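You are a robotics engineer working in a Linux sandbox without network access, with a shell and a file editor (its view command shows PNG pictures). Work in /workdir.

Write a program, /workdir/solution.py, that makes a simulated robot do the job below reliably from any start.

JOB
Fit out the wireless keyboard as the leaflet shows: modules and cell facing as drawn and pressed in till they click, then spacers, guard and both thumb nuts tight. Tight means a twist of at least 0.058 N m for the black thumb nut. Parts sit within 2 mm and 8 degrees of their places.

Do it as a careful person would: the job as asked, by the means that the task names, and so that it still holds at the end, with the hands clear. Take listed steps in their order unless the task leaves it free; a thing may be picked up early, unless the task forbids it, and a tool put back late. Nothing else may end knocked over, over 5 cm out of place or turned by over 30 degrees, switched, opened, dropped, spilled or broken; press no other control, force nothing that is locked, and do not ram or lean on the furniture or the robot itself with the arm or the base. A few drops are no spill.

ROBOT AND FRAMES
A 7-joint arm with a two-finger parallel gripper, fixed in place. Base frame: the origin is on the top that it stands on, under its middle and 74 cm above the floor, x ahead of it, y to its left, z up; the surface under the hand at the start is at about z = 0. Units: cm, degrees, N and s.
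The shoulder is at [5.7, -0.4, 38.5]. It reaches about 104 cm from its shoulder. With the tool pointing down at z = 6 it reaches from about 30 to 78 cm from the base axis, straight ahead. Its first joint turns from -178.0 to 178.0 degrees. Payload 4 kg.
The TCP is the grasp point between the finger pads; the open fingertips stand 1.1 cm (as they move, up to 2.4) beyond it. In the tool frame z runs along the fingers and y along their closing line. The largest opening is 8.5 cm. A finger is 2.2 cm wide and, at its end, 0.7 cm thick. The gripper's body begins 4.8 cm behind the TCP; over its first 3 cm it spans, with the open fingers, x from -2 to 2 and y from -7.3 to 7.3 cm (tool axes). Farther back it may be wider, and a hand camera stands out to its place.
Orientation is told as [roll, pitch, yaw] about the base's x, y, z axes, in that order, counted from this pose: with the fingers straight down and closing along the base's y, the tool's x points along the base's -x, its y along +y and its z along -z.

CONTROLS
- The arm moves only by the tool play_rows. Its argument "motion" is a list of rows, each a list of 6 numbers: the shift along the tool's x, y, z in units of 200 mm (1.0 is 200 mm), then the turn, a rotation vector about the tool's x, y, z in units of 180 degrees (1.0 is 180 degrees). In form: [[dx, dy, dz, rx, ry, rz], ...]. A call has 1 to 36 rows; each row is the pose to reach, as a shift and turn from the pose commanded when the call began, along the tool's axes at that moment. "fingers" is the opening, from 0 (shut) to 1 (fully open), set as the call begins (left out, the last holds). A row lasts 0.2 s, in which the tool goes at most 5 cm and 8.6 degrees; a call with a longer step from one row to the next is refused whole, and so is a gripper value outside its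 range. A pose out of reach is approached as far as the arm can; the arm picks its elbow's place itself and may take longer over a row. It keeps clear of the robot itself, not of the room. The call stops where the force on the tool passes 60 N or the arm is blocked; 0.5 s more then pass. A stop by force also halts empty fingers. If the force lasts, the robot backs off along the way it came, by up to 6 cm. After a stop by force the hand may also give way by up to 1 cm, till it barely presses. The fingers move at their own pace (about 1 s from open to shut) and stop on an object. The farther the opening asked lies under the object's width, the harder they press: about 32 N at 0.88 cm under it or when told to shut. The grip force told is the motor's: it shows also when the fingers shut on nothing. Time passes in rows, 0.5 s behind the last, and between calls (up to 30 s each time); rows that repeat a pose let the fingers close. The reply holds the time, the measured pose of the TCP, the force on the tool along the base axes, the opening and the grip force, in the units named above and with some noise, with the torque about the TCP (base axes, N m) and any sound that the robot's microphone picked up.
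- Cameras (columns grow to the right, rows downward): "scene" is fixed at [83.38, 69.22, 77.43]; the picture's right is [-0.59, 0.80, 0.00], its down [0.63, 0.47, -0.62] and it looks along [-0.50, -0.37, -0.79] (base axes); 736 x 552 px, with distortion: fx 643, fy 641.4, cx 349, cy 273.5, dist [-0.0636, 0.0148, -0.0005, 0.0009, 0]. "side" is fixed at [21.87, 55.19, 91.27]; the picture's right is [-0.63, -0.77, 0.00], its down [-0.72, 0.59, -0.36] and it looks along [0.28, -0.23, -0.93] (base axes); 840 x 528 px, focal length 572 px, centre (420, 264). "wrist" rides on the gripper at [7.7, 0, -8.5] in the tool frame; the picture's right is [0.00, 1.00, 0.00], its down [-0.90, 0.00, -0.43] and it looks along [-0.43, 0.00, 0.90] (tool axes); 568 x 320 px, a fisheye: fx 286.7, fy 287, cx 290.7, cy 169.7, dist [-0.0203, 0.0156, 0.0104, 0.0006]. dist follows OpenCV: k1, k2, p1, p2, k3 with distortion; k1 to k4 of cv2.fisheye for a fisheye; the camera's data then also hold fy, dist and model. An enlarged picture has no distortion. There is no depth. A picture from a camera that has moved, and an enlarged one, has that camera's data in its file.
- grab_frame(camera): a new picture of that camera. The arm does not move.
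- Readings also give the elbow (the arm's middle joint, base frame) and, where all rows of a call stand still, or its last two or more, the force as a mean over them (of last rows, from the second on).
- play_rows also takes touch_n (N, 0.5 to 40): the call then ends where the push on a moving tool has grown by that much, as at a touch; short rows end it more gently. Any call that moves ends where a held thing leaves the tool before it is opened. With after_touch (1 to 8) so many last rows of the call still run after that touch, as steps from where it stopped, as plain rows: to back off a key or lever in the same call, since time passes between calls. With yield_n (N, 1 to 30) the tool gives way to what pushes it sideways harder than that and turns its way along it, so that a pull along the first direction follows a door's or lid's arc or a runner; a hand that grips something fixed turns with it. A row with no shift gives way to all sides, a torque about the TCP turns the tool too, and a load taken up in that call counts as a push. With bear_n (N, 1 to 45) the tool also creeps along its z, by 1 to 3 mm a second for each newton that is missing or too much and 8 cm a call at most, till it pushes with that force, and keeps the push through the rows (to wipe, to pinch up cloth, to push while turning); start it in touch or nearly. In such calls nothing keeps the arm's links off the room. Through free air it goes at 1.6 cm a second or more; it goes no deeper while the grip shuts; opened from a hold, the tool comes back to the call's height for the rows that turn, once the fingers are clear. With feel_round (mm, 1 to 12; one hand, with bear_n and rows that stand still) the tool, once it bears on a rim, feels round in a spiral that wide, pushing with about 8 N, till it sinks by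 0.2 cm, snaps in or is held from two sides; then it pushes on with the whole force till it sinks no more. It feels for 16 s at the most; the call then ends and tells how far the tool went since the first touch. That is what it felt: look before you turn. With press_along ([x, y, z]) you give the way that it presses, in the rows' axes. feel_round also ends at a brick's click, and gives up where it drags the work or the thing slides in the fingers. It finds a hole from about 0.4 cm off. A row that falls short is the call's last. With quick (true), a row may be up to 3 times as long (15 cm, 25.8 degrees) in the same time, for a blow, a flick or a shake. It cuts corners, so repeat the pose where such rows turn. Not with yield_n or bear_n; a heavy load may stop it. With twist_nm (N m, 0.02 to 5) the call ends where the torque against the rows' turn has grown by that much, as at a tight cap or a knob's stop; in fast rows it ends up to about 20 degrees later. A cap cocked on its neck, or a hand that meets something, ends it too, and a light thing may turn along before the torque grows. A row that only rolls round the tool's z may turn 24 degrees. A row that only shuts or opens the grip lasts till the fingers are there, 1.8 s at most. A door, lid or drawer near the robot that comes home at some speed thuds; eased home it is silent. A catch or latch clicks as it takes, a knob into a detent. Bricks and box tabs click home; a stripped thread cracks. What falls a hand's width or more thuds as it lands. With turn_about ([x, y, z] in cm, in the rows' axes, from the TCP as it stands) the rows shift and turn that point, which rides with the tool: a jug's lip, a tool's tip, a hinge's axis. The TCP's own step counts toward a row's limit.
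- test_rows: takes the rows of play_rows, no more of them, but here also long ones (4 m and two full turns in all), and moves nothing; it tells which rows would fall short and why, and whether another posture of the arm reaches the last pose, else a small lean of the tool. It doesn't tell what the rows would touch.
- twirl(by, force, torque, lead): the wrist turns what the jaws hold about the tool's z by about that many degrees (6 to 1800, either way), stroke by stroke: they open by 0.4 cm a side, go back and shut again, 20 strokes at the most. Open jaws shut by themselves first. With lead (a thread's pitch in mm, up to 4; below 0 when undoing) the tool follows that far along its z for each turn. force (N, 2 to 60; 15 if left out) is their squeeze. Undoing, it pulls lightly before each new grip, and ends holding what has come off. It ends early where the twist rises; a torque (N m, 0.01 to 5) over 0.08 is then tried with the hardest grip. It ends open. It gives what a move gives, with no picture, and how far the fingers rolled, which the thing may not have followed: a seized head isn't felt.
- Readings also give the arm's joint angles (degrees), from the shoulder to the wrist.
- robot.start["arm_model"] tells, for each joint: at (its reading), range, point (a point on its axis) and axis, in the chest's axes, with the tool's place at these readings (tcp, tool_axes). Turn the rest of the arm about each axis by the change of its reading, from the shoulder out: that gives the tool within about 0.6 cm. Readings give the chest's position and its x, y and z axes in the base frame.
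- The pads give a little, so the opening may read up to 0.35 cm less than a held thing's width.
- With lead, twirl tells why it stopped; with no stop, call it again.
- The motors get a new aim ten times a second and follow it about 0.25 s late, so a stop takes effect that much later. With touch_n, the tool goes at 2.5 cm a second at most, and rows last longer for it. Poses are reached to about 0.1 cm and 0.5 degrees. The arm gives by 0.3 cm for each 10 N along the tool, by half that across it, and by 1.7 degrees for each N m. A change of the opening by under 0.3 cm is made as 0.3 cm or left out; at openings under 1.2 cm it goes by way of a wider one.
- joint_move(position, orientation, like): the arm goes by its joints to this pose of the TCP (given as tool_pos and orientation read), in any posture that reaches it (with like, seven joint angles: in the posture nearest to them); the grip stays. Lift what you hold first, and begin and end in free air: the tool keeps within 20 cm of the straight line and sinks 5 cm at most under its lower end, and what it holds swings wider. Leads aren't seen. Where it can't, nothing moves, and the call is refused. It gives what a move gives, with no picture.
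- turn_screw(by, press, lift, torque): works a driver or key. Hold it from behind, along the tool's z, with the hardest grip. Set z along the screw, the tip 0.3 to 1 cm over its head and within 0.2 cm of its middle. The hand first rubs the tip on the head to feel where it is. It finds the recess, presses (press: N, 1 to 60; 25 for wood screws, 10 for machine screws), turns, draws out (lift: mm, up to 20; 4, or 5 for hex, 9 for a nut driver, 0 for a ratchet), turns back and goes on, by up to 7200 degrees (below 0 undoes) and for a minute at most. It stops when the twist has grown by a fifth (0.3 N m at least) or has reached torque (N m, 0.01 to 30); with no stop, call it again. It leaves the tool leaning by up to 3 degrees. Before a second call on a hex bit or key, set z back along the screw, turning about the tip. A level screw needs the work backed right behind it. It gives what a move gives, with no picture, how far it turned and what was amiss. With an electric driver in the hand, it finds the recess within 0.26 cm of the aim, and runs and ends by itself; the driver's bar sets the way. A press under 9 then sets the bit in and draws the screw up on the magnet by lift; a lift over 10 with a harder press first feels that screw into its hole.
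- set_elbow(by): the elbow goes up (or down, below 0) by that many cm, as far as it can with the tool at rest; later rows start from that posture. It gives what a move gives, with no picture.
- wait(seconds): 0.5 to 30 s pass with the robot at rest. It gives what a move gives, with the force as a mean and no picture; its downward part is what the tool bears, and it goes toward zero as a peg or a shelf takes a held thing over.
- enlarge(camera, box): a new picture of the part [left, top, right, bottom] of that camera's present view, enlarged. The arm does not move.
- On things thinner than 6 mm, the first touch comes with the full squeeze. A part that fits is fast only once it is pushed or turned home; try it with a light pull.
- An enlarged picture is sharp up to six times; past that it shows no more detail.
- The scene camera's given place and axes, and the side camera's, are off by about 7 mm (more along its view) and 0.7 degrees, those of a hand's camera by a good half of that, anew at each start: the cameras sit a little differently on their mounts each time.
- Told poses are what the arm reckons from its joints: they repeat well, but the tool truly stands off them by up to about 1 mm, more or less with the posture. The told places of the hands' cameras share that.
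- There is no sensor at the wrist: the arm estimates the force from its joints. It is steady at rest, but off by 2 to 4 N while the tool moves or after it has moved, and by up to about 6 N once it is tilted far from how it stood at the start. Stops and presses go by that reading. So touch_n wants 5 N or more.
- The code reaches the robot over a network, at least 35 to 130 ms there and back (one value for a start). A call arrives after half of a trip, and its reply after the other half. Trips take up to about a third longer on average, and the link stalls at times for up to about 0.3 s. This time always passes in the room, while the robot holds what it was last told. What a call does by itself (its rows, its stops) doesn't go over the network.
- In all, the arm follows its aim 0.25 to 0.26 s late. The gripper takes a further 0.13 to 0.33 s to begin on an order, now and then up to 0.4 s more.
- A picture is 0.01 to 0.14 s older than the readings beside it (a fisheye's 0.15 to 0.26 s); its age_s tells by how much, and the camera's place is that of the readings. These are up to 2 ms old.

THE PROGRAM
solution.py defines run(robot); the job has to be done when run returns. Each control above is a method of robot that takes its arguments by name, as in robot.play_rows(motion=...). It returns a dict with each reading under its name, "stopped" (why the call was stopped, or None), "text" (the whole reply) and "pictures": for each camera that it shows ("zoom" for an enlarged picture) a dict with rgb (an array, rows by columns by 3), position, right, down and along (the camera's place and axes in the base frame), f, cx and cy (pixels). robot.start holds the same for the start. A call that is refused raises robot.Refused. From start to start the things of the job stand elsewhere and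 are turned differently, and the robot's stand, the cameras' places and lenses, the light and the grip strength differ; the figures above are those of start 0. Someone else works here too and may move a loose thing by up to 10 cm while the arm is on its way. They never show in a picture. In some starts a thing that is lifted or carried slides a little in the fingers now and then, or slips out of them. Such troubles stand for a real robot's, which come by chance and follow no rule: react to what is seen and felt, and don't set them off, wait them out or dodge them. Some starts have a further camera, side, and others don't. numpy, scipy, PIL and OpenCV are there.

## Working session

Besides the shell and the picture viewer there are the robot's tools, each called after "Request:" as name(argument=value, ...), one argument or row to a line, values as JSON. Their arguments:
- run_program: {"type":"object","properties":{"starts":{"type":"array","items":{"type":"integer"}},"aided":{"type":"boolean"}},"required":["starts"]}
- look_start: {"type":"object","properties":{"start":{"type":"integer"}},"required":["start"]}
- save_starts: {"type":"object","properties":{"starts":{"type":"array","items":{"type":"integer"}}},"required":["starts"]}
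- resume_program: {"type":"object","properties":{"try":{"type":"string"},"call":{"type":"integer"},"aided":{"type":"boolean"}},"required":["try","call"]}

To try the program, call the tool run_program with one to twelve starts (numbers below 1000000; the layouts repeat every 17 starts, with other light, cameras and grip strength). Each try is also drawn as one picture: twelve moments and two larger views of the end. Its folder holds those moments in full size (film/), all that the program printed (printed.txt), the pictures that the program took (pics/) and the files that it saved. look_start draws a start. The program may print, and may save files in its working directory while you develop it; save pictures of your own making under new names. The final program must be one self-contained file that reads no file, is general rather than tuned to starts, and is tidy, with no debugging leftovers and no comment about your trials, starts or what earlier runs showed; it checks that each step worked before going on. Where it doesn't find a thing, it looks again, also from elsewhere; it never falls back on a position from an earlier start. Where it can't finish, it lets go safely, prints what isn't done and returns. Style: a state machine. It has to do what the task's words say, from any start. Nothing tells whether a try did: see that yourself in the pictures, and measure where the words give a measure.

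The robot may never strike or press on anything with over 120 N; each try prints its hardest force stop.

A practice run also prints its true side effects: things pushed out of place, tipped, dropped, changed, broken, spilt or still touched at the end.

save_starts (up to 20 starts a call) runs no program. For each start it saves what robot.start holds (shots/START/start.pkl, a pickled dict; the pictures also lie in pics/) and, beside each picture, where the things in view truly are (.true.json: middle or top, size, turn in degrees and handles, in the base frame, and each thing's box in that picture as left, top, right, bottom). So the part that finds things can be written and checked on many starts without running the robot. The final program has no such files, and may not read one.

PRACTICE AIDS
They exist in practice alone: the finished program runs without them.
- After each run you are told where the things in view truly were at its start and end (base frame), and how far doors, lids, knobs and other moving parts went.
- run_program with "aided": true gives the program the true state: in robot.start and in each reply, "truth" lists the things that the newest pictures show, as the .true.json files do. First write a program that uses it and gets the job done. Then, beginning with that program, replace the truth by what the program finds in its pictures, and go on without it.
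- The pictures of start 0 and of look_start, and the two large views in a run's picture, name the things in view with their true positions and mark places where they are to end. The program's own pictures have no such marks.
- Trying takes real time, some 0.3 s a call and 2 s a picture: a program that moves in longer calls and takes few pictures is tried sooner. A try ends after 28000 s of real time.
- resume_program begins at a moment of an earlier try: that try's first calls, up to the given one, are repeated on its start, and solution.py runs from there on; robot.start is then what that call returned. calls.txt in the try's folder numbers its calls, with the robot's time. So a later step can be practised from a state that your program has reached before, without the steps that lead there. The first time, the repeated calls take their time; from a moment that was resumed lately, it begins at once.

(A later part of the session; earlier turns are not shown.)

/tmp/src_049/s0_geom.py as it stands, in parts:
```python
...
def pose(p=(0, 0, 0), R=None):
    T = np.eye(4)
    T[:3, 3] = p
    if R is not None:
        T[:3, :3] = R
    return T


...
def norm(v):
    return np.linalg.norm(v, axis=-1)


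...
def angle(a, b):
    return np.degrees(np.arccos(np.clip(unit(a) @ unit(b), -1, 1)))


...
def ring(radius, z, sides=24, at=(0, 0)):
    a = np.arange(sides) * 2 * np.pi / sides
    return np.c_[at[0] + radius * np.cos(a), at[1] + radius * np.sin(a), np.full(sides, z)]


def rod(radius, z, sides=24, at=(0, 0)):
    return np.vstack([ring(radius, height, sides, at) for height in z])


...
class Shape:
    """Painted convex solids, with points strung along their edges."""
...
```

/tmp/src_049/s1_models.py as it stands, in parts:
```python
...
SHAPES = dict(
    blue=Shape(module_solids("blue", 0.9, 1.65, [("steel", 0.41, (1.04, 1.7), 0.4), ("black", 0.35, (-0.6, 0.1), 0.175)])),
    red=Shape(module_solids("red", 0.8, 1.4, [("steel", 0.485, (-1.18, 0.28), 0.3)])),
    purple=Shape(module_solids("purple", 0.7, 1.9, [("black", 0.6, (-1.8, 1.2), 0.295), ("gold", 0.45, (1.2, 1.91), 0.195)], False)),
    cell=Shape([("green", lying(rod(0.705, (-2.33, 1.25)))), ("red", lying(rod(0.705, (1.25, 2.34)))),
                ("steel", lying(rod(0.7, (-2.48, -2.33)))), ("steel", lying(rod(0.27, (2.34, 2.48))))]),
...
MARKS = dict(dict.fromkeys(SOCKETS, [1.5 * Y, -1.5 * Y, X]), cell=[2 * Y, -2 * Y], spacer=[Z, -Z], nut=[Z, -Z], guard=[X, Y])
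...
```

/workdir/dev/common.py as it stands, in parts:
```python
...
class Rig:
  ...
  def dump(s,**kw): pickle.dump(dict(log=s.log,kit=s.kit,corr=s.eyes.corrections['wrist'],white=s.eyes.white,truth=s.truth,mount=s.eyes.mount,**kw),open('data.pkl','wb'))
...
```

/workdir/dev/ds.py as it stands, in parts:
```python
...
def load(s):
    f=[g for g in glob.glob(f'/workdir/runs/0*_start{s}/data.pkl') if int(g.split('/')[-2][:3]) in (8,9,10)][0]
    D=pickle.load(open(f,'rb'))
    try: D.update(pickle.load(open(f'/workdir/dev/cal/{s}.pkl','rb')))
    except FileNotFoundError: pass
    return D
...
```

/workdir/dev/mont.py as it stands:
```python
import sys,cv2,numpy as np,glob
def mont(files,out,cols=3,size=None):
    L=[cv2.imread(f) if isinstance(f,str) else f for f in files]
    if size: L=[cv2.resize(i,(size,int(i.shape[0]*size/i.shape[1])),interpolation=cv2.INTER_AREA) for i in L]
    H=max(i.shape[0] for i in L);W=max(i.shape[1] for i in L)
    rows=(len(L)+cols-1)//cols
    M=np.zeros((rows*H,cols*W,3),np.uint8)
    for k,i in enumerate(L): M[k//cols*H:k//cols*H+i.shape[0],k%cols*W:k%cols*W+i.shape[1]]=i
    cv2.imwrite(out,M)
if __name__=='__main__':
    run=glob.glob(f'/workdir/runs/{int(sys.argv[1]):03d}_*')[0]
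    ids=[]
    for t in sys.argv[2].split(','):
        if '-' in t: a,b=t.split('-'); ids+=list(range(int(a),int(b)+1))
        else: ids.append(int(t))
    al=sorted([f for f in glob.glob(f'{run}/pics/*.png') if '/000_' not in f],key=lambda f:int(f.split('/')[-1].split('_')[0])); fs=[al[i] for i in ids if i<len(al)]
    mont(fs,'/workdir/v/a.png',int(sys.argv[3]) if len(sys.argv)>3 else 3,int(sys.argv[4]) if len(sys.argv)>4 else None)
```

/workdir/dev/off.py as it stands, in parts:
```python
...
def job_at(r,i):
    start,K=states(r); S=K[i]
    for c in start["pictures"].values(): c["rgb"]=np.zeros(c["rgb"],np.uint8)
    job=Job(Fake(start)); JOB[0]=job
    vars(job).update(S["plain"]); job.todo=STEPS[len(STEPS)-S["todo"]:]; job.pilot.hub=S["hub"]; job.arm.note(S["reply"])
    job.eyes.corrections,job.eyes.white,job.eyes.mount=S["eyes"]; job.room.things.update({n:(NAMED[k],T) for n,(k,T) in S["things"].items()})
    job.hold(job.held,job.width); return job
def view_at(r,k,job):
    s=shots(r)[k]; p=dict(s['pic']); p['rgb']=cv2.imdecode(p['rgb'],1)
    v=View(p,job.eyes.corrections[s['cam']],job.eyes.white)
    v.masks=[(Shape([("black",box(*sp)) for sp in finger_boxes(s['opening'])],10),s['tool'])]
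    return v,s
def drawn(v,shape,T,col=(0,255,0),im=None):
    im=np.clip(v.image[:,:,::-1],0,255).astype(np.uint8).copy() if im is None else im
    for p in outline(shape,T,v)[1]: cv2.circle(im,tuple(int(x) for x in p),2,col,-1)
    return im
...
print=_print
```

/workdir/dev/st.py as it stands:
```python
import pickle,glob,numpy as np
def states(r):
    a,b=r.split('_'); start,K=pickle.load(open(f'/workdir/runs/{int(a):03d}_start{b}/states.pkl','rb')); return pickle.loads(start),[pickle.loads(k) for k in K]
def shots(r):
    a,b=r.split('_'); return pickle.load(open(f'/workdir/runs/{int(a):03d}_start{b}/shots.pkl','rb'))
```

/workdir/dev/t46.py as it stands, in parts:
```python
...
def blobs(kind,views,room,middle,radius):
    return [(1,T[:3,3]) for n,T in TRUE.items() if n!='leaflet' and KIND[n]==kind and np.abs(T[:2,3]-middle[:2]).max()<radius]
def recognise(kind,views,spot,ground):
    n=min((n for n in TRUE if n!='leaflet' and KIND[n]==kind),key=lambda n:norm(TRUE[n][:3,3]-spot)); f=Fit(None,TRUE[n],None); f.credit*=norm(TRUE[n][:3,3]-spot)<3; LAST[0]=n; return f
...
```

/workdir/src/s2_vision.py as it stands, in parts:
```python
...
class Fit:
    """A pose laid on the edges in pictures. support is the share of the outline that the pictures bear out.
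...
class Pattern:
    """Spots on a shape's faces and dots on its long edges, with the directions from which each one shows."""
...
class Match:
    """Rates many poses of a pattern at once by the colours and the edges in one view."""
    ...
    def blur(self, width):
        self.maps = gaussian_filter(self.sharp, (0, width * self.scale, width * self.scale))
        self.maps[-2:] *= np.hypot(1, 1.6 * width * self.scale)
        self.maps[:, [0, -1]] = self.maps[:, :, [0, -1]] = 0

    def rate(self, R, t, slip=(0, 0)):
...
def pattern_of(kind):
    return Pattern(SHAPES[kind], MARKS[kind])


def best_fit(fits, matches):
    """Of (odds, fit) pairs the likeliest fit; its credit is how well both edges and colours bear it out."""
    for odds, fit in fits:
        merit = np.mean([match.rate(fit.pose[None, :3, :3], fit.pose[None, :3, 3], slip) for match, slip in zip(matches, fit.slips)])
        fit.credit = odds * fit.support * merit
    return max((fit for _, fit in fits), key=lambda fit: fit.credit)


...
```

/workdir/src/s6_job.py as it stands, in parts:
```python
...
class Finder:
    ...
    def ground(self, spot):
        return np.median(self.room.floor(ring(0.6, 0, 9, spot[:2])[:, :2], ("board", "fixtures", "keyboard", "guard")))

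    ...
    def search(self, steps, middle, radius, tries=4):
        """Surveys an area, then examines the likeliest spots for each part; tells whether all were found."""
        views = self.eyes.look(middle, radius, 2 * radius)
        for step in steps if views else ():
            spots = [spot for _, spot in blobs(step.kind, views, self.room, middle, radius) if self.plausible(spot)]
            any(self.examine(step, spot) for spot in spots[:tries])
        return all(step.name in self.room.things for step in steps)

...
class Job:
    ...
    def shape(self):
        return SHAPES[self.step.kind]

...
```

```bash
cd /workdir && cat dev/pics.py; python dev/pics.py 52_144:47,50,65,48 4 400 && cp v/a.png v/b.png; sed -n 196,204p runs/052_start143/log.txt; python dev/pics.py 52_143:103,104,105,106,107,108,109,110,111,112,113,114 4 400; grep -n -A16 "\[13\] lay_down" runs/052_start148/trace.txt | cut -c1-250
```

```text
"""python dev/pics.py RUN_START ids [cols] [size]: montage of the debug pictures"""
import sys,pickle,glob,cv2,numpy as np
sys.path.insert(0,'/workdir/dev')
from mont import mont
def ids(s):
    out=[]
    for t in s.split(','):
        if '-' in t: a,b=t.split('-'); out+=list(range(int(a),int(b)+1))
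        else: out.append(int(t))
    return out
if __name__=='__main__':
    L=[]
    specs=[a for a in sys.argv[1:] if ':' in a]; rest=[int(a) for a in sys.argv[1:] if ':' not in a]
    for spec in specs:
        r,i=spec.split(':'); a,b=r.split('_')
        S=pickle.load(open(f'/workdir/runs/{int(a):03d}_start{b}/shots.pkl','rb'))
        for k in ids(i):
            im=cv2.imdecode(S[k]['pic']['rgb'],1)[:,:,::-1].copy(); cv2.putText(im,f'{r}:{k}',(5,25),0,0.9,(0,255,255),2); L.append(im)
    mont(L,'/workdir/v/a.png',rest[0] if rest else 4,rest[1] if len(rest)>1 else 400)
   grasp width 1.6 open 2.7 lean 0 work 4.0 cost 4.21 (pic 100)
   hover support 0.62 [-0.02 -0.02  0.   -0.   -0.03 -0.53]
   shut 1.56 34.8 (pic 101)
   held support 0.57 [ 0.09 -0.   -0.02 -0.02  1.43 -0.47]
   == [67] call 465 lay_down left thumb nut t=821
   lay work 4.0 then 2.18 lean 1 [17.    8.5   1.78] 12 (pic 102)
   held support 0.62 [ 0.02 -0.   -0.02 -0.02  0.69  0.28]
   == [68] call 473 locate left thumb nut t=842 (pic 103) (pic 104)
   examine left thumb nut: credit 0.70 support 0.43 tilt 60 yaw -58 [25.05 62.14  1.82] 1
126:== [13] lay_down
127-157 t=287.5 play_rows 9 [-3.59  7.17 -0.32 -3.7  44.71  8.13] {} -> [39.34, -9.64, 7.23] [0.0, 44.6, -59.8] F[-1.7, -0.2, 2.6] M[-0.28, -0.35, 0.01] o=1.61  
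128-158 t=288.6 wait 0  {'seconds': 0.5} -> [39.34, -9.65, 7.25] [-0.1, 44.5, -59.8] F[-1.6, -0.3, 2.5] M[-0.25, -0.33, 0.01] o=1.61  
129-160 t=290.6 play_rows 20 [-2.59  0.    2.64  0.    0.    0.  ] {'touch_n': 6.5} -> [39.32, -9.58, 6.51] [-0.1, 44.6, -59.8] F[-0.8, -0.9, 2.4] M[-0.1, -0.31, -0.06] o=0.0 stopped in row 4: the held thing left the tool; the commanded pose is now t
130-== [14] recover
131-161 t=292.2 wait 0  {'seconds': 1} -> [39.34, -9.59, 6.53] [-0.1, 44.5, -59.8] F[-0.8, -1.0, 2.5] M[-0.11, -0.33, -0.06] o=0.0  
132-162 t=294.0 play_rows 3 [0. 0. 0. 0. 0. 0.] {'fingers': 0.27} -> [39.34, -9.58, 6.52] [-0.1, 44.5, -59.8] F[-1.0, -1.0, 2.4] M[-0.09, -0.34, -0.08] o=2.29  
133-163 t=295.1 wait 0  {'seconds': 0.5} -> [39.33, -9.58, 6.52] [-0.1, 44.5, -59.8] F[-0.8, -1.0, 2.4] M[-0.06, -0.31, -0.06] o=2.29  
134-164 t=296.9 play_rows 6 [ 2.45 -0.   -2.5   0.    0.    0.  ] {} -> [39.38, -9.61, 10.02] [-0.1, 44.5, -59.8] F[-1.3, -0.8, -0.1] M[0.07, -0.16, -0.14] o=2.29  
135-== [15] locate
136-165 t=300.3 joint_move 0  {} -> [44.56, -8.31, 10.15] [0.2, 0.2, -80.1] F[-1.8, -0.1, 0.8] M[0.12, -0.19, -0.06] o=2.29  
137-166 t=301.4 wait 0  {'seconds': 0.5} -> [44.54, -8.3, 10.12] [0.1, 0.3, -80.0] F[-1.8, -0.2, 0.8] M[0.12, -0.18, -0.05] o=2.29  
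138-168 t=303.3 joint_move 0  {} -> [32.93, -10.33, 10.11] [0.2, -0.2, -80.0] F[0.6, -0.4, 0.0] M[0.16, 0.18, 0.01] o=2.29  
139-169 t=304.4 wait 0  {'seconds': 0.5} -> [32.97, -10.33, 10.1] [0.1, -0.2, -80.0] F[0.5, -0.5, 0.0] M[0.19, 0.16, 0.03] o=2.29  
140-== [16] pick
141-171 t=309.6 play_rows 3 [0. 0. 0. 0. 0. 0.] {'fingers': 0.27} -> [32.96, -10.32, 10.1] [0.2, -0.2, -80.0] F[0.6, -0.5, 0.1] M[0.17, 0.15, 0.04] o=2.29  
142-172 t=311.3 joint_move 0  {} -> [37.75, -5.0, 7.81] [-0.1, -0.2, -56.0] F[-1.1, -2.8, 1.3] M[0.41, -0.01, -0.05] o=2.29  
```

View /workdir/v/b.png

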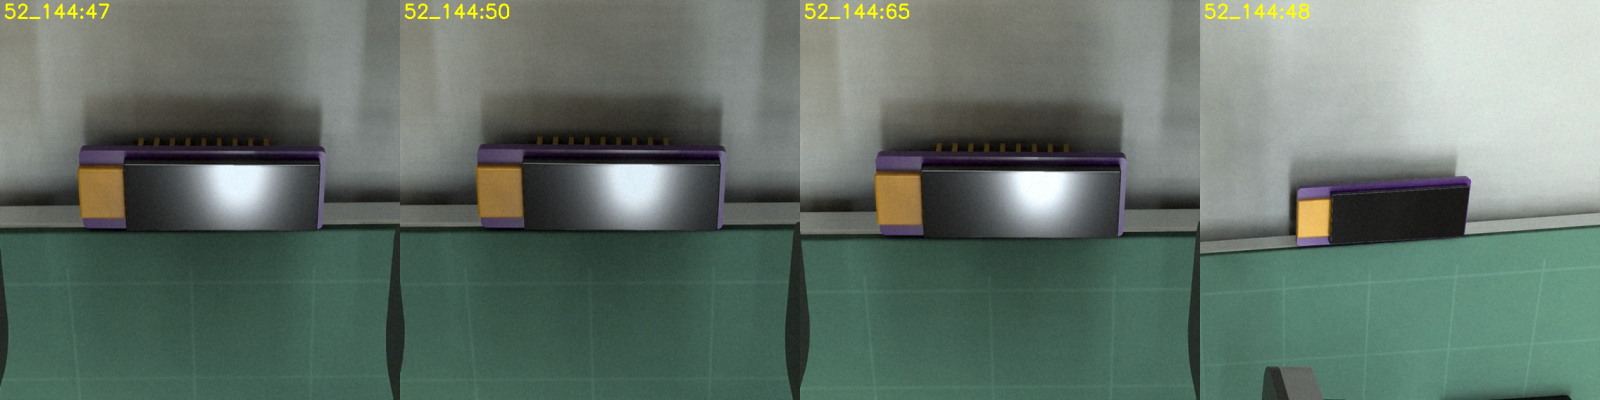

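View /workdir/v/a.png

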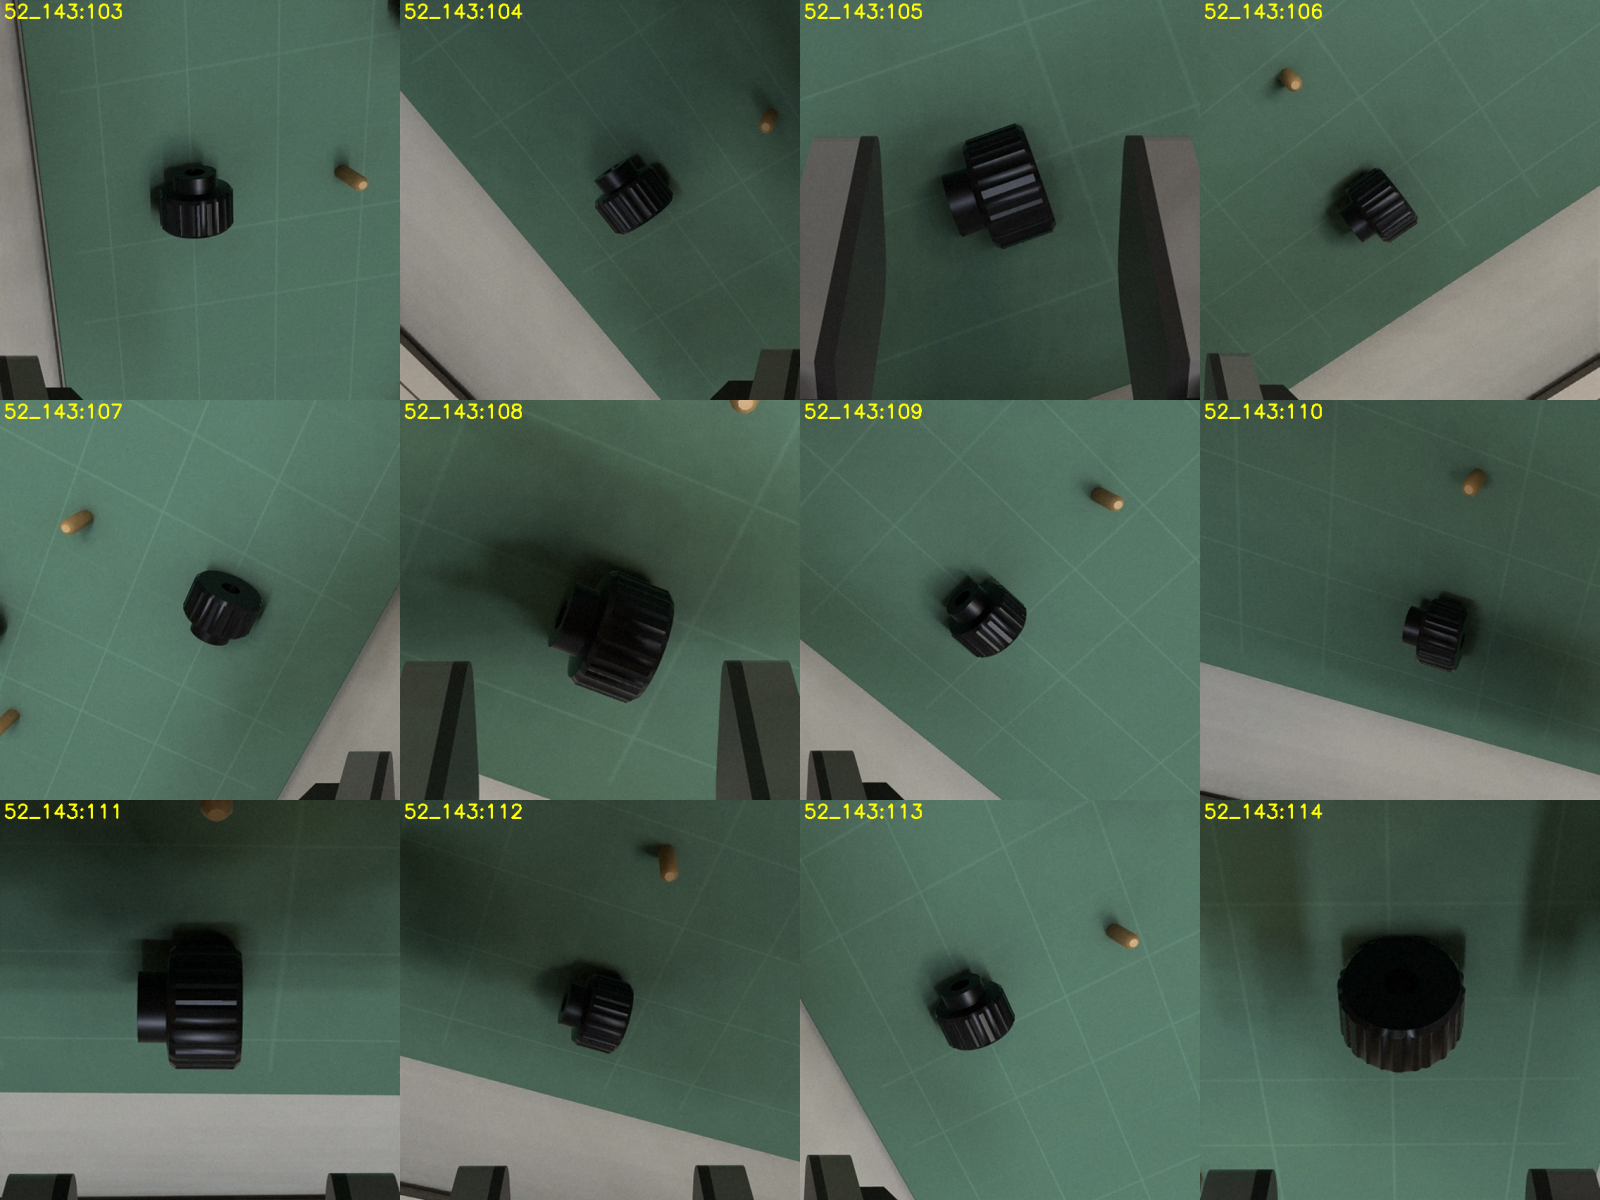

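```bash
cd /workdir && cat > dev/t49.py <<'EOF'
exec(open('/workdir/dev/off.py').read())
from mont import mont
job=job_at('52_143',78); true=job.room.things['left thumb nut'][1]; S=SHAPES['nut']; print(true[:3,3],true[:3,2])
ims=[]
for pics in ((103,104),(106,107),(109,110),(112,113)):
    views=[view_at('52_143',k,job)[0] for k in pics]
    spot=np.r_[true[:2,3],1.7]; job.room.things.pop('left thumb nut',None)
    seed=[p for _,p in blobs('nut',views,job.room,spot,4)][0]
    f=recognise('nut',views,seed,1.0); print(pics,seed,'found',f.pose[:3,3],f.pose[:3,2],round(f.credit,2),round(f.support,2))
    matches=[Match(pattern_of('nut'),v,seed,S.radius+1) for v in views]
    g=Fit(S,true,views,(10,8,6,4,3,2),(1,1,0.03,0.3,0.3,20))
    for w in (0.2,0.1,0.05,0.025):
        for m in matches: m.blur(w)
        print('   ',w,[[round(float(m.rate(T[None,:3,:3],T[None,:3,3])[0]),2) for m in matches] for T in (g.pose,f.pose)])
    best_fit([(1,g)],matches); print('   true',g.pose[:3,3],g.pose[:3,2],round(g.credit,2),round(g.support,2),g.slips.round(1).tolist())
    ims+=[drawn(v,S,g.pose,(0,255,0),drawn(v,S,f.pose,(0,0,255)))[150:450,150:450] if 0 else drawn(v,S,g.pose,(0,255,0),drawn(v,S,f.pose,(0,0,255))) for v in views]
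ims=[im[im.shape[0]//4:3*im.shape[0]//4,im.shape[1]//4:3*im.shape[1]//4] for im in ims]
mont(ims,'/workdir/v/a.png',4,400)
print(S.ups.round(2)[::1][:60].tolist(),S.heights.round(2))
EOF
python dev/t49.py
```

```text
[25.09 61.99  1.79] [-0. -1. -0.]
(103, 104) [25.09 62.24  1.7 ] found [25.18 62.1   1.78] [ 1.    0.07 -0.  ] 0.78 0.48
    0.2 [[0.61, 0.13], [2.01, 2.34]]
    0.1 [[1.3, 0.93], [1.9, 1.89]]
    0.05 [[1.5, 1.27], [1.71, 1.64]]
    0.025 [[1.58, 1.39], [1.65, 1.55]]
   true [25.09 62.01  1.8 ] [ 0. -1. -0.] 0.99 0.63 [[0.0, 0.9], [-0.3, -0.7]]
(106, 107) [25.09 62.24  1.7 ] found [25.03 62.09  1.81] [-0.86  0.04  0.5 ] 0.67 0.41
    0.2 [[-0.27, 0.62], [2.61, 1.79]]
    0.1 [[0.65, 1.25], [1.96, 1.78]]
    0.05 [[1.02, 1.56], [1.61, 1.75]]
    0.025 [[1.18, 1.79], [1.48, 1.77]]
   true [25.1  61.99  1.81] [-0. -1. -0.] 0.91 0.64 [[0.6, 0.7], [-0.7, -0.1]]
(109, 110) [25.09 62.24  1.7 ] found [25.12 62.1   1.78] [-0.49 -0.01  0.87] 0.7 0.48
    0.2 [[0.52, -0.11], [1.86, 2.16]]
    0.1 [[1.16, 0.7], [1.96, 1.83]]
    0.05 [[1.46, 0.95], [1.9, 1.62]]
    0.025 [[1.58, 1.02], [1.85, 1.53]]
   true [25.12 61.99  1.79] [ 0.01 -1.   -0.  ] 0.85 0.62 [[-0.7, 1.2], [0.3, -1.3]]
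(112, 113) [25.09 62.24  1.7 ] found [25.1  62.    1.79] [-0. -1. -0.] 1.17 0.68
    0.2 [[0.27, 0.64], [0.37, 0.67]]
    0.1 [[1.13, 1.38], [1.19, 1.35]]
    0.05 [[1.44, 1.67], [1.5, 1.62]]
    0.025 [[1.52, 1.82], [1.62, 1.77]]
   true [25.1 62.   1.8] [-0. -1. -0.] 1.13 0.67 [[-0.6, -0.6], [-0.0, 0.9]]
[[0.99, 0.13, 0.0], [0.99, -0.13, 0.0], [0.92, 0.38, 0.0], [0.92, -0.38, 0.0], [0.86, 0.11, 0.5], [0.86, -0.11, 0.5], [0.8, 0.33, 0.5], [0.8, -0.33, 0.5], [0.79, 0.61, 0.0], [0.79, -0.61, -0.0], [0.69, 0.53, 0.5], [0.69, -0.53, 0.5], [0.61, 0.79, -0.0], [0.61, -0.79, -0.0], [0.53, 0.69, 0.5], [0.53, -0.69, 0.5], [0.38, 0.92, -0.0], [0.38, -0.92, 0.0], [0.33, 0.8, 0.5], [0.33, -0.8, 0.5], [0.13, 0.99, 0.0], [0.13, -0.99, 0.0], [0.11, 0.86, 0.5], [0.11, -0.86, 0.5], [0.01, 0.0, 1.0], [0.01, -0.0, 1.0], [0.01, 0.0, 1.0], [0.01, -0.0, 1.0], [0.01, 0.0, 1.0], [0.01, -0.0, 1.0], [0.0, 0.01, 1.0], [0.0, -0.01, 1.0], [0.0, 0.0, -1.0], [0.0, -0.0, -1.0], [0.0, 0.01, 1.0], [0.0, 0.0, -1.0], [0.0, -0.0, -1.0], [0.0, -0.01, 1.0], [0.0, 0.0, -1.0], [0.0, -0.0, -1.0], [0.0, 0.01, 1.0], [0.0, 0.0, -1.0], [0.0, -0.0, -1.0], [0.0, -0.01, 1.0], [-0.0, -0.0, 1.0], [0.0, -0.0, -1.0], [-0.0, 0.01, 1.0], [-0.0, 0.0, -1.0], [-0.0, -0.0, -1.0], [-0.0, -0.01, 1.0], [-0.0, 0.0, -1.0], [-0.0, -0.0, -1.0], [-0.0, 0.01, 1.0], [-0.0, 0.0, -1.0], [-0.0, -0.0, -1.0], [-0.0, -0.01, 1.0], [-0.0, 0.0, -1.0], [-0.0, -0.0, -1.0], [-0.0, 0.01, 1.0], [-0.0, -0.01, 1.0]] [0.78 0.78 0.78 0.78 0.82 0.82 0.82 0.82 0.78 0.78 0.82 0.82 0.78 0.78 0.82 0.82 0.78 0.78 0.82 0.82 0.78 0.78 0.82 0.82 0.88 0.88 0.88 0.88 0.88 0.88 0.88 0.88 0.42 0.42 0.88 0.42 0.42 0.88 0.42
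 0.42 0.88 0.42 0.42 0.88 0.88 0.42 0.88 0.42 0.42 0.88 0.42 0.42 0.88 0.42 0.42 0.88 0.42 0.42 0.88 0.88 0.88 0.88 0.88 0.88 0.88 0.88 0.82 0.82 0.78 0.78 0.82 0.82 0.78 0.78 0.82 0.82 0.78 0.78
 0.82 0.82 0.78 0.78 0.82 0.82 0.82 0.82 0.78 0.78 0.78 0.78]
```

View /workdir/v/a.png

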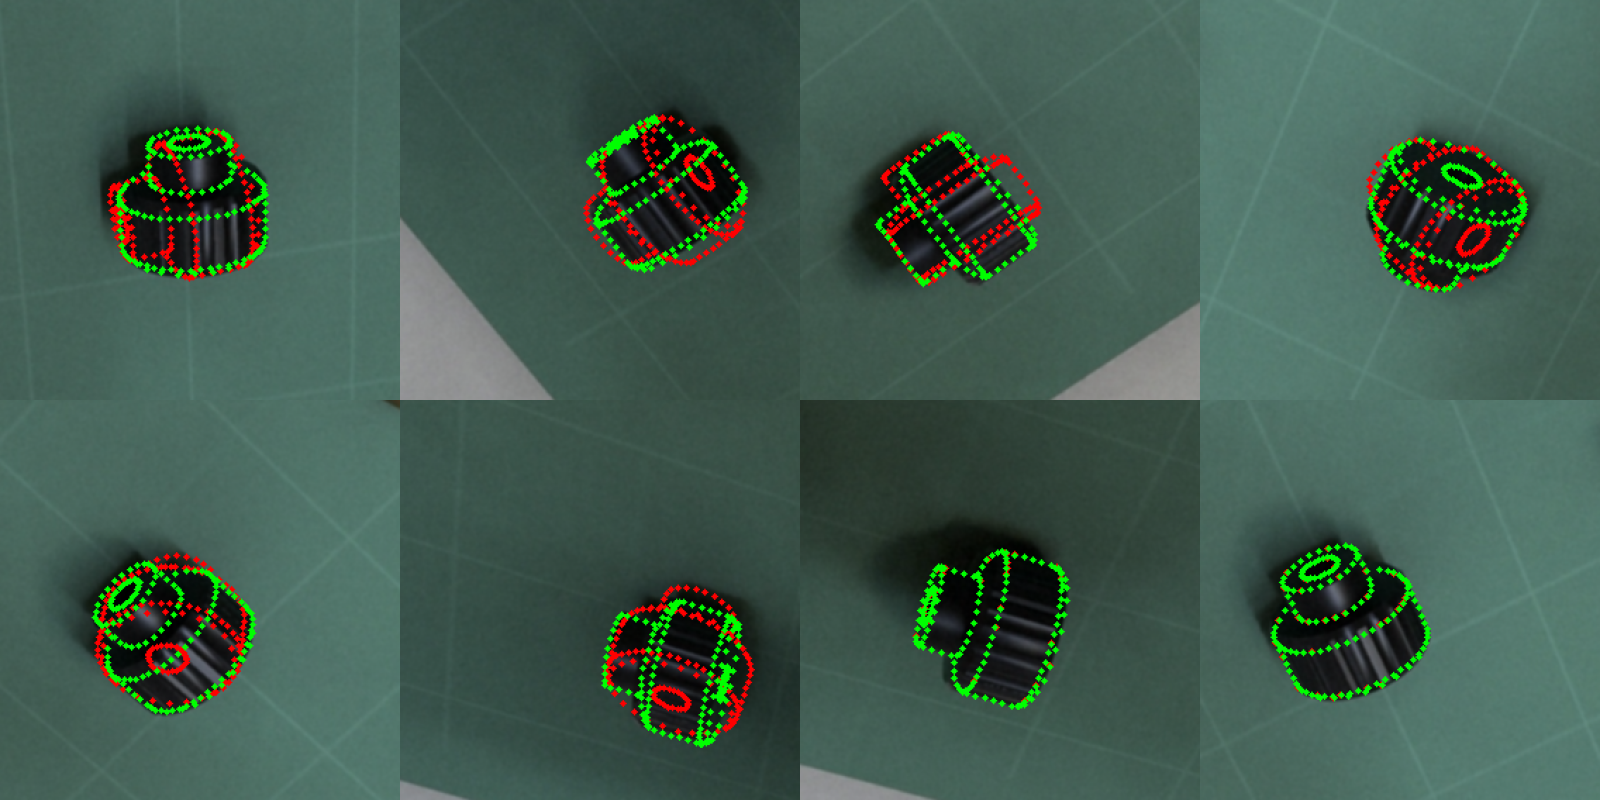

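```bash
cd /workdir && ls -d runs/0[3-5]*/ | wc -l; cat > dev/t50.py <<'EOF'
"""data set of nut examinations, labelled by the pose at the next successful hover"""
exec(open('/workdir/dev/off.py').read())
import re
data=[]
for d in sorted(glob.glob('/workdir/runs/0[3-5]*_start*/')):
    if not os.path.exists(d+'log.txt') or not os.path.exists(d+'states.pkl'): continue
    m=re.search(r'(\d+)_start(\d+)',d); r=f'{int(m[1])}_{m[2]}'
    if int(m[1])<36: continue
    text=open(d+'log.txt').read(); _,K=states(r); pics=[]; state=0; pend={}
    for line in text.split('\n'):
        m=re.search(r'== \[(\d+)\] call \d+ (\w+) (.*?) t=',line)
        if m: state=int(m[1]); cur=m[3]
        m=re.search(r'examine (\w+ thumb nut): credit ([\d.-]+) support ([\d.]+) tilt (\d+).*?\[(.*?)\]',line)
        if m and len(pics)>=2: pend.setdefault(m[1],[]).append((state,pics[-2:],np.array(m[5].split(),float),float(m[2]),float(m[3]),int(m[4])))
        m=re.search(r'hover support ([\d.]+)',line)
        if m and float(m[1])>0.45 and cur in pend:
            T=K[state]['things'][cur][1]
            for s,p,at,c,sup,tilt in pend.pop(cur):
                if norm(at-T[:3,3])<0.9: data.append((r,state,cur,p,T,c,sup,tilt))
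        pics+=[int(k) for k in re.findall(r'\(pic (\d+)\)',line)]
pickle.dump(data,open('/tmp/nuts.pkl','wb'))
print(len(data),collections.Counter(int(round(angle(x[4][:3,2],Z)/30)*30) for x in data))
EOF
python dev/t50.py
cat > dev/t51.py <<'EOF'
exec(open('/workdir/dev/off.py').read())
import time
data=pickle.load(open('/tmp/nuts.pkl','rb')); S=SHAPES['nut']
side=[x for x in data if angle(x[4][:3,2],Z)>20]; up=[x for x in data if angle(x[4][:3,2],Z)<=20][::6]
def ribbed(n,r=0.8): return Shape([("black",rod(r,(-0.32,0.38),n)),("black",rod(0.44,(-0.88,-0.32))),("hole",rod(0.21,(-0.882,0.382)))])
def ribs(n): return Shape([("black",rod(0.78,(-0.33,0.4))),("black",rod(0.44,(-0.88,-0.33))),("hole",rod(0.21,(-0.882,0.402)))]+[("black",rod(0.02,(-0.31,0.37),3,p[:2])) for p in ring(0.79,0,n)])
variants=dict(old=S,ten=ribbed(10,0.81),ribs10=ribs(10),ribs16=ribs(16))
names=sys.argv[1].split(','); pats={n:Pattern(variants[n],MARKS['nut']) for n in names}
res={n:[] for n in names}
for r,state,name,pics,T,c,sup,tilt in side+up:
    job=job_at(r,state); views=[view_at(r,k,job)[0] for k in pics]; job.room.things.pop(name)
    seeds=[p for _,p in blobs('nut',views,job.room,T[:3,3],4) if norm(p-T[:3,3])<3][:1] or [T[:3,3]]
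    row=[]
    for n in names:
        pattern_of=lambda kind:pats[n]
        f=recognise('nut',views,seeds[0],job.finder.ground(seeds[0])); e=angle(f.pose[:3,2],T[:3,2]); res[n].append((e,f.credit*f.support)); row.append(f'{n} err {e:3.0f} belief {f.credit*f.support:.2f} sup {f.support:.2f}')
    print(r,pics,f'tilt {angle(T[:3,2],Z):3.0f}',' | '.join(row),flush=True)
for n in names: a=np.array(res[n]); print(n,'wrong',(a[:,0]>12).sum(),'of',len(a),'min belief',np.sort(a[a[:,0]<=12,1])[:5].round(2))
EOF
(timeout 560 python dev/t51.py old,ten > /tmp/a1.txt 2>&1 &); timeout 560 python dev/t51.py ribs10,ribs16 > /tmp/a2.txt 2>&1; sleep 5; paste /tmp/a1.txt <(cut -d' ' -f5- /tmp/a2.txt) | cut -c1-220; tail -2 /tmp/a2.txt
```

```text
78
177 Counter({0: 137, 90: 36, 180: 4})
36_7 [18, 19] tilt  90 old err   0 belief 0.61 sup 0.60 | ten err   0 belief 0.58 sup 0.60	 90 ribs10 err   0 belief 0.58 sup 0.61 | ribs16 err   0 belief 0.57 sup 0.60
36_7 [107, 108] tilt  90 old err   0 belief 0.37 sup 0.64 | ten err   0 belief 0.41 sup 0.64	 90 ribs10 err   0 belief 0.33 sup 0.64 | ribs16 err   0 belief 0.29 sup 0.44
37_12 [18, 19] tilt 180 old err   0 belief 0.78 sup 0.58 | ten err   0 belief 0.82 sup 0.59	180 ribs10 err   2 belief 0.82 sup 0.63 | ribs16 err   0 belief 0.81 sup 0.59
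37_12 [92, 93] tilt  90 old err   0 belief 0.44 sup 0.67 | ten err   0 belief 0.53 sup 0.67	 90 ribs10 err   0 belief 0.47 sup 0.66 | ribs16 err   0 belief 0.60 sup 0.67
37_14 [18, 19] tilt  90 old err   0 belief 0.74 sup 0.69 | ten err   0 belief 0.70 sup 0.70	 90 ribs10 err   0 belief 0.72 sup 0.69 | ribs16 err   0 belief 0.76 sup 0.70
41_109 [18, 19] tilt  90 old err   0 belief 0.76 sup 0.68 | ten err   0 belief 0.77 sup 0.67	 90 ribs10 err   0 belief 0.87 sup 0.67 | ribs16 err   0 belief 0.73 sup 0.67
41_109 [101, 102] tilt  90 old err   0 belief 0.47 sup 0.63 | ten err   0 belief 0.48 sup 0.63	 90 ribs10 err   0 belief 0.51 sup 0.63 | ribs16 err   0 belief 0.35 sup 0.47
42_102 [119, 120] tilt  90 old err   0 belief 0.43 sup 0.68 | ten err   0 belief 0.52 sup 0.68	 90 ribs10 err   0 belief 0.49 sup 0.68 | ribs16 err   0 belief 0.58 sup 0.68
49_114 [21, 22] tilt 180 old err   2 belief 0.80 sup 0.63 | ten err   2 belief 0.87 sup 0.63	180 ribs10 err   0 belief 0.76 sup 0.55 | ribs16 err   2 belief 0.75 sup 0.63
49_114 [94, 95] tilt  90 old err   0 belief 0.33 sup 0.52 | ten err   0 belief 0.47 sup 0.62	 90 ribs10 err   0 belief 0.39 sup 0.52 | ribs16 err   0 belief 0.46 sup 0.52
49_114 [99, 100] tilt  90 old err   0 belief 0.72 sup 0.68 | ten err   0 belief 0.84 sup 0.69	 90 ribs10 err   0 belief 0.87 sup 0.68 | ribs16 err   0 belief 0.91 sup 0.69
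49_116 [19, 20] tilt  90 old err   0 belief 0.61 sup 0.68 | ten err   0 belief 0.62 sup 0.68	 90 ribs10 err   0 belief 0.62 sup 0.68 | ribs16 err   0 belief 0.67 sup 0.69
50_126 [21, 22] tilt  90 old err   0 belief 0.62 sup 0.68 | ten err   0 belief 0.66 sup 0.68	 90 ribs10 err   0 belief 0.89 sup 0.68 | ribs16 err   0 belief 1.01 sup 0.68
50_126 [107, 108] tilt  90 old err   0 belief 0.85 sup 0.73 | ten err   0 belief 0.85 sup 0.73	 90 ribs10 err   0 belief 0.91 sup 0.73 | ribs16 err   0 belief 0.92 sup 0.73
50_126 [112, 113] tilt  90 old err   0 belief 0.92 sup 0.72 | ten err   0 belief 0.89 sup 0.72	 90 ribs10 err   0 belief 0.88 sup 0.72 | ribs16 err   0 belief 0.87 sup 0.72
50_126 [117, 118] tilt  90 old err   0 belief 0.83 sup 0.72 | ten err   0 belief 0.87 sup 0.72	 90 ribs10 err   0 belief 0.92 sup 0.72 | ribs16 err   0 belief 0.85 sup 0.71
50_126 [122, 123] tilt  90 old err   0 belief 0.75 sup 0.69 | ten err   0 belief 0.79 sup 0.69	 90 ribs10 err   0 belief 0.81 sup 0.69 | ribs16 err   0 belief 0.70 sup 0.69
50_126 [127, 128] tilt  90 old err   0 belief 0.76 sup 0.69 | ten err   0 belief 0.78 sup 0.69	 90 ribs10 err   0 belief 0.84 sup 0.69 | ribs16 err   0 belief 0.91 sup 0.69
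50_126 [132, 133] tilt  90 old err   0 belief 0.83 sup 0.70 | ten err   0 belief 0.90 sup 0.70	 90 ribs10 err   0 belief 0.89 sup 0.71 | ribs16 err   0 belief 0.89 sup 0.70
50_126 [137, 138] tilt  90 old err   0 belief 0.87 sup 0.70 | ten err   0 belief 0.85 sup 0.70	 90 ribs10 err   0 belief 0.92 sup 0.70 | ribs16 err   0 belief 0.82 sup 0.70
50_126 [142, 143] tilt  90 old err   0 belief 0.72 sup 0.67 | ten err   0 belief 0.76 sup 0.68	 90 ribs10 err   0 belief 0.86 sup 0.67 | ribs16 err   0 belief 0.83 sup 0.68
50_126 [147, 148] tilt  90 old err   0 belief 0.82 sup 0.71 | ten err   0 belief 0.83 sup 0.70	 90 ribs10 err   0 belief 0.83 sup 0.70 | ribs16 err   0 belief 0.88 sup 0.70
50_126 [152, 153] tilt  90 old err   0 belief 0.74 sup 0.67 | ten err   0 belief 0.74 sup 0.66	 90 ribs10 err   0 belief 0.76 sup 0.66 | ribs16 err   0 belief 0.73 sup 0.66
50_126 [157, 158] tilt  90 old err   0 belief 0.80 sup 0.71 | ten err   0 belief 0.85 sup 0.72	 90 ribs10 err   0 belief 0.98 sup 0.71 | ribs16 err   0 belief 0.95 sup 0.71
50_126 [162, 163] tilt  90 old err   0 belief 0.85 sup 0.71 | ten err   0 belief 0.89 sup 0.71	 90 ribs10 err   0 belief 0.87 sup 0.70 | ribs16 err   0 belief 0.78 sup 0.71
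50_126 [167, 168] tilt  90 old err   0 belief 0.85 sup 0.70 | ten err   0 belief 0.83 sup 0.70	 90 ribs10 err   0 belief 0.90 sup 0.70 | ribs16 err   0 belief 0.90 sup 0.70
50_131 [19, 20] tilt 180 old err   0 belief 0.86 sup 0.60 | ten err   0 belief 0.90 sup 0.60	180 ribs10 err   0 belief 0.88 sup 0.62 | ribs16 err   0 belief 0.84 sup 0.60
50_131 [86, 87] tilt  90 old err   0 belief 0.51 sup 0.63 | ten err   0 belief 0.46 sup 0.64	 90 ribs10 err   0 belief 0.41 sup 0.63 | ribs16 err   1 belief 0.34 sup 0.64
50_131 [91, 92] tilt  90 old err  94 belief 0.18 sup 0.37 | ten err   0 belief 0.50 sup 0.63	 90 ribs10 err   0 belief 0.54 sup 0.63 | ribs16 err   0 belief 0.74 sup 0.63
50_131 [94, 95] tilt  90 old err   0 belief 0.58 sup 0.64 | ten err   0 belief 0.52 sup 0.65	 90 ribs10 err   0 belief 0.59 sup 0.64 | ribs16 err   0 belief 0.55 sup 0.64
50_131 [99, 100] tilt  90 old err   0 belief 0.65 sup 0.65 | ten err   0 belief 0.76 sup 0.65	 90 ribs10 err   0 belief 0.85 sup 0.66 | ribs16 err   0 belief 0.73 sup 0.65
50_133 [21, 22] tilt  90 old err   0 belief 0.56 sup 0.69 | ten err   0 belief 0.62 sup 0.69	 90 ribs10 err   0 belief 0.78 sup 0.69 | ribs16 err   0 belief 0.64 sup 0.69
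51_126 [3, 4] tilt  90 old err   0 belief 0.78 sup 0.71 | ten err   0 belief 0.81 sup 0.71	 90 ribs10 err   0 belief 0.88 sup 0.71 | ribs16 err   0 belief 0.90 sup 0.71
52_143 [19, 20] tilt  90 old err   0 belief 0.71 sup 0.68 | ten err   0 belief 0.79 sup 0.68	 90 ribs10 err   0 belief 0.92 sup 0.68 | ribs16 err   0 belief 0.75 sup 0.68
52_143 [103, 104] tilt  90 old err  96 belief 0.28 sup 0.43 | ten err   0 belief 0.58 sup 0.62	 90 ribs10 err   0 belief 0.50 sup 0.56 | ribs16 err   0 belief 0.64 sup 0.62
52_143 [106, 107] tilt  90 old err 108 belief 0.27 sup 0.42 | ten err   0 belief 0.58 sup 0.64	 90 ribs10 err   0 belief 0.73 sup 0.64 | ribs16 err   0 belief 0.69 sup 0.63
52_143 [109, 110] tilt  90 old err  89 belief 0.33 sup 0.46 | ten err   1 belief 0.58 sup 0.62	 90 ribs10 err   1 belief 0.55 sup 0.58 | ribs16 err   1 belief 0.62 sup 0.62
52_143 [112, 113] tilt  90 old err   0 belief 0.78 sup 0.67 | ten err   0 belief 0.77 sup 0.68	 90 ribs10 err   0 belief 0.73 sup 0.68 | ribs16 err   0 belief 0.72 sup 0.67
52_148 [19, 20] tilt 180 old err   0 belief 0.92 sup 0.62 | ten err   0 belief 1.05 sup 0.63	180 ribs10 err   0 belief 0.87 sup 0.62 | ribs16 err   0 belief 0.92 sup 0.62
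52_148 [101, 102] tilt  90 old err   0 belief 0.41 sup 0.61 | ten err   0 belief 0.42 sup 0.61	 90 ribs10 err   0 belief 0.47 sup 0.61 | ribs16 err   0 belief 0.45 sup 0.61
36_10 [18, 19] tilt   0 old err   1 belief 1.31 sup 0.72 | ten err   1 belief 1.22 sup 0.73	  0 ribs10 err   1 belief 1.06 sup 0.72 | ribs16 err   1 belief 0.93 sup 0.71
36_4 [20, 21] tilt   0 old err   1 belief 1.04 sup 0.70 | ten err   1 belief 0.96 sup 0.72	  0 ribs10 err   1 belief 0.89 sup 0.70 | ribs16 err   1 belief 0.81 sup 0.72
36_9 [20, 21] tilt   0 old err   0 belief 1.03 sup 0.71 | ten err   0 belief 0.98 sup 0.70	  0 ribs10 err   1 belief 0.91 sup 0.70 | ribs16 err   1 belief 0.86 sup 0.70
37_13 [22, 23] tilt   0 old err   1 belief 1.06 sup 0.77 | ten err   0 belief 0.98 sup 0.76	  0 ribs10 err   1 belief 0.85 sup 0.75 | ribs16 err   1 belief 0.85 sup 0.76
37_15 [20, 21] tilt   1 old err   1 belief 1.22 sup 0.75 | ten err   1 belief 1.15 sup 0.76	  1 ribs10 err   0 belief 1.02 sup 0.75 | ribs16 err   1 belief 0.99 sup 0.77
41_103 [18, 19] tilt   0 old err   0 belief 1.19 sup 0.74 | ten err   1 belief 1.07 sup 0.73	  0 ribs10 err   0 belief 0.97 sup 0.72 | ribs16 err   1 belief 0.79 sup 0.70
41_105 [20, 21] tilt   0 old err   0 belief 1.00 sup 0.76 | ten err   1 belief 0.91 sup 0.76	  0 ribs10 err   1 belief 0.79 sup 0.76 | ribs16 err   1 belief 0.76 sup 0.78
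41_109 [106, 107] tilt   0 old err   1 belief 0.92 sup 0.71 | ten err   0 belief 0.89 sup 0.72	  0 ribs10 err   1 belief 0.79 sup 0.72 | ribs16 err   1 belief 0.81 sup 0.74
41_111 [20, 21] tilt   0 old err   1 belief 1.25 sup 0.73 | ten err   1 belief 1.17 sup 0.73	  0 ribs10 err   1 belief 1.00 sup 0.71 | ribs16 err   0 belief 0.94 sup 0.74
42_102 [135, 136] tilt   0 old err   1 belief 1.39 sup 0.76 | ten err   1 belief 1.24 sup 0.76	  0 ribs10 err   1 belief 1.08 sup 0.77 | ribs16 err   0 belief 1.07 sup 0.76
49_116 [92, 93] tilt   0 old err   0 belief 1.31 sup 0.74 | ten err   0 belief 1.12 sup 0.74	  0 ribs10 err   0 belief 1.05 sup 0.75 | ribs16 err   0 belief 1.01 sup 0.75
49_118 [21, 22] tilt   0 old err   0 belief 1.34 sup 0.76 | ten err   1 belief 1.23 sup 0.76	  0 ribs10 err   1 belief 1.15 sup 0.77 | ribs16 err   0 belief 1.15 sup 0.77
49_121 [21, 22] tilt   0 old err   1 belief 1.56 sup 0.80 | ten err   0 belief 1.36 sup 0.80	  0 ribs10 err   1 belief 1.29 sup 0.81 | ribs16 err   0 belief 1.22 sup 0.81
49_123 [21, 22] tilt   1 old err   0 belief 1.58 sup 0.81 | ten err   1 belief 1.33 sup 0.81	  1 ribs10 err   1 belief 1.31 sup 0.82 | ribs16 err   1 belief 1.23 sup 0.83
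50_127 [19, 20] tilt   0 old err   0 belief 1.23 sup 0.74 | ten err   1 belief 1.21 sup 0.77	  0 ribs10 err   1 belief 1.06 sup 0.77 | ribs16 err   1 belief 1.13 sup 0.78
50_129 [21, 22] tilt   1 old err   1 belief 1.16 sup 0.72 | ten err   1 belief 1.13 sup 0.74	  1 ribs10 err   0 belief 0.91 sup 0.72 | ribs16 err   1 belief 0.88 sup 0.74
50_132 [21, 22] tilt   1 old err   1 belief 0.92 sup 0.79 | ten err   1 belief 0.75 sup 0.77	  1 ribs10 err   2 belief 0.64 sup 0.80 | ribs16 err   1 belief 0.58 sup 0.79
50_135 [19, 20] tilt   0 old err   1 belief 1.24 sup 0.77 | ten err   0 belief 1.20 sup 0.79	  0 ribs10 err   0 belief 1.05 sup 0.79 | ribs16 err   1 belief 0.98 sup 0.79
51_126 [8, 9] tilt   0 old err   0 belief 1.30 sup 0.79 | ten err   0 belief 1.13 sup 0.76	  0 ribs10 err   1 belief 1.16 sup 0.79 | ribs16 err   0 belief 0.89 sup 0.76
52_140 [91, 92] tilt   1 old err   1 belief 1.46 sup 0.77 | ten err   1 belief 1.37 sup 0.78	  1 ribs10 err   0 belief 1.27 sup 0.80 | ribs16 err   1 belief 1.15 sup 0.77
52_142 [21, 22] tilt   1 old err   1 belief 0.93 sup 0.74 | ten err   0 belief 0.95 sup 0.78	  1 ribs10 err   0 belief 0.82 sup 0.77 | ribs16 err   1 belief 0.80 sup 0.74
52_145 [19, 20] tilt   1 old err   1 belief 1.12 sup 0.71 | ten err   0 belief 1.01 sup 0.71	  1 ribs10 err   0 belief 0.90 sup 0.71 | ribs16 err   1 belief 0.85 sup 0.71
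52_147 [21, 22] tilt   1 old err   0 belief 0.95 sup 0.77 | ten err   0 belief 0.78 sup 0.76	  1 ribs10 err   0 belief 0.71 sup 0.76 | ribs16 err   1 belief 0.63 sup 0.76
old wrong 4 of 63 min belief [0.33 0.37 0.41 0.43 0.44]	63 min belief [0.33 0.39 0.41 0.47 0.47]
ten wrong 0 of 63 min belief [0.41 0.42 0.46 0.47 0.48]	63 min belief [0.29 0.34 0.35 0.45 0.46]
ribs10 wrong 0 of 63 min belief [0.33 0.39 0.41 0.47 0.47]
ribs16 wrong 0 of 63 min belief [0.29 0.34 0.35 0.45 0.46]
```

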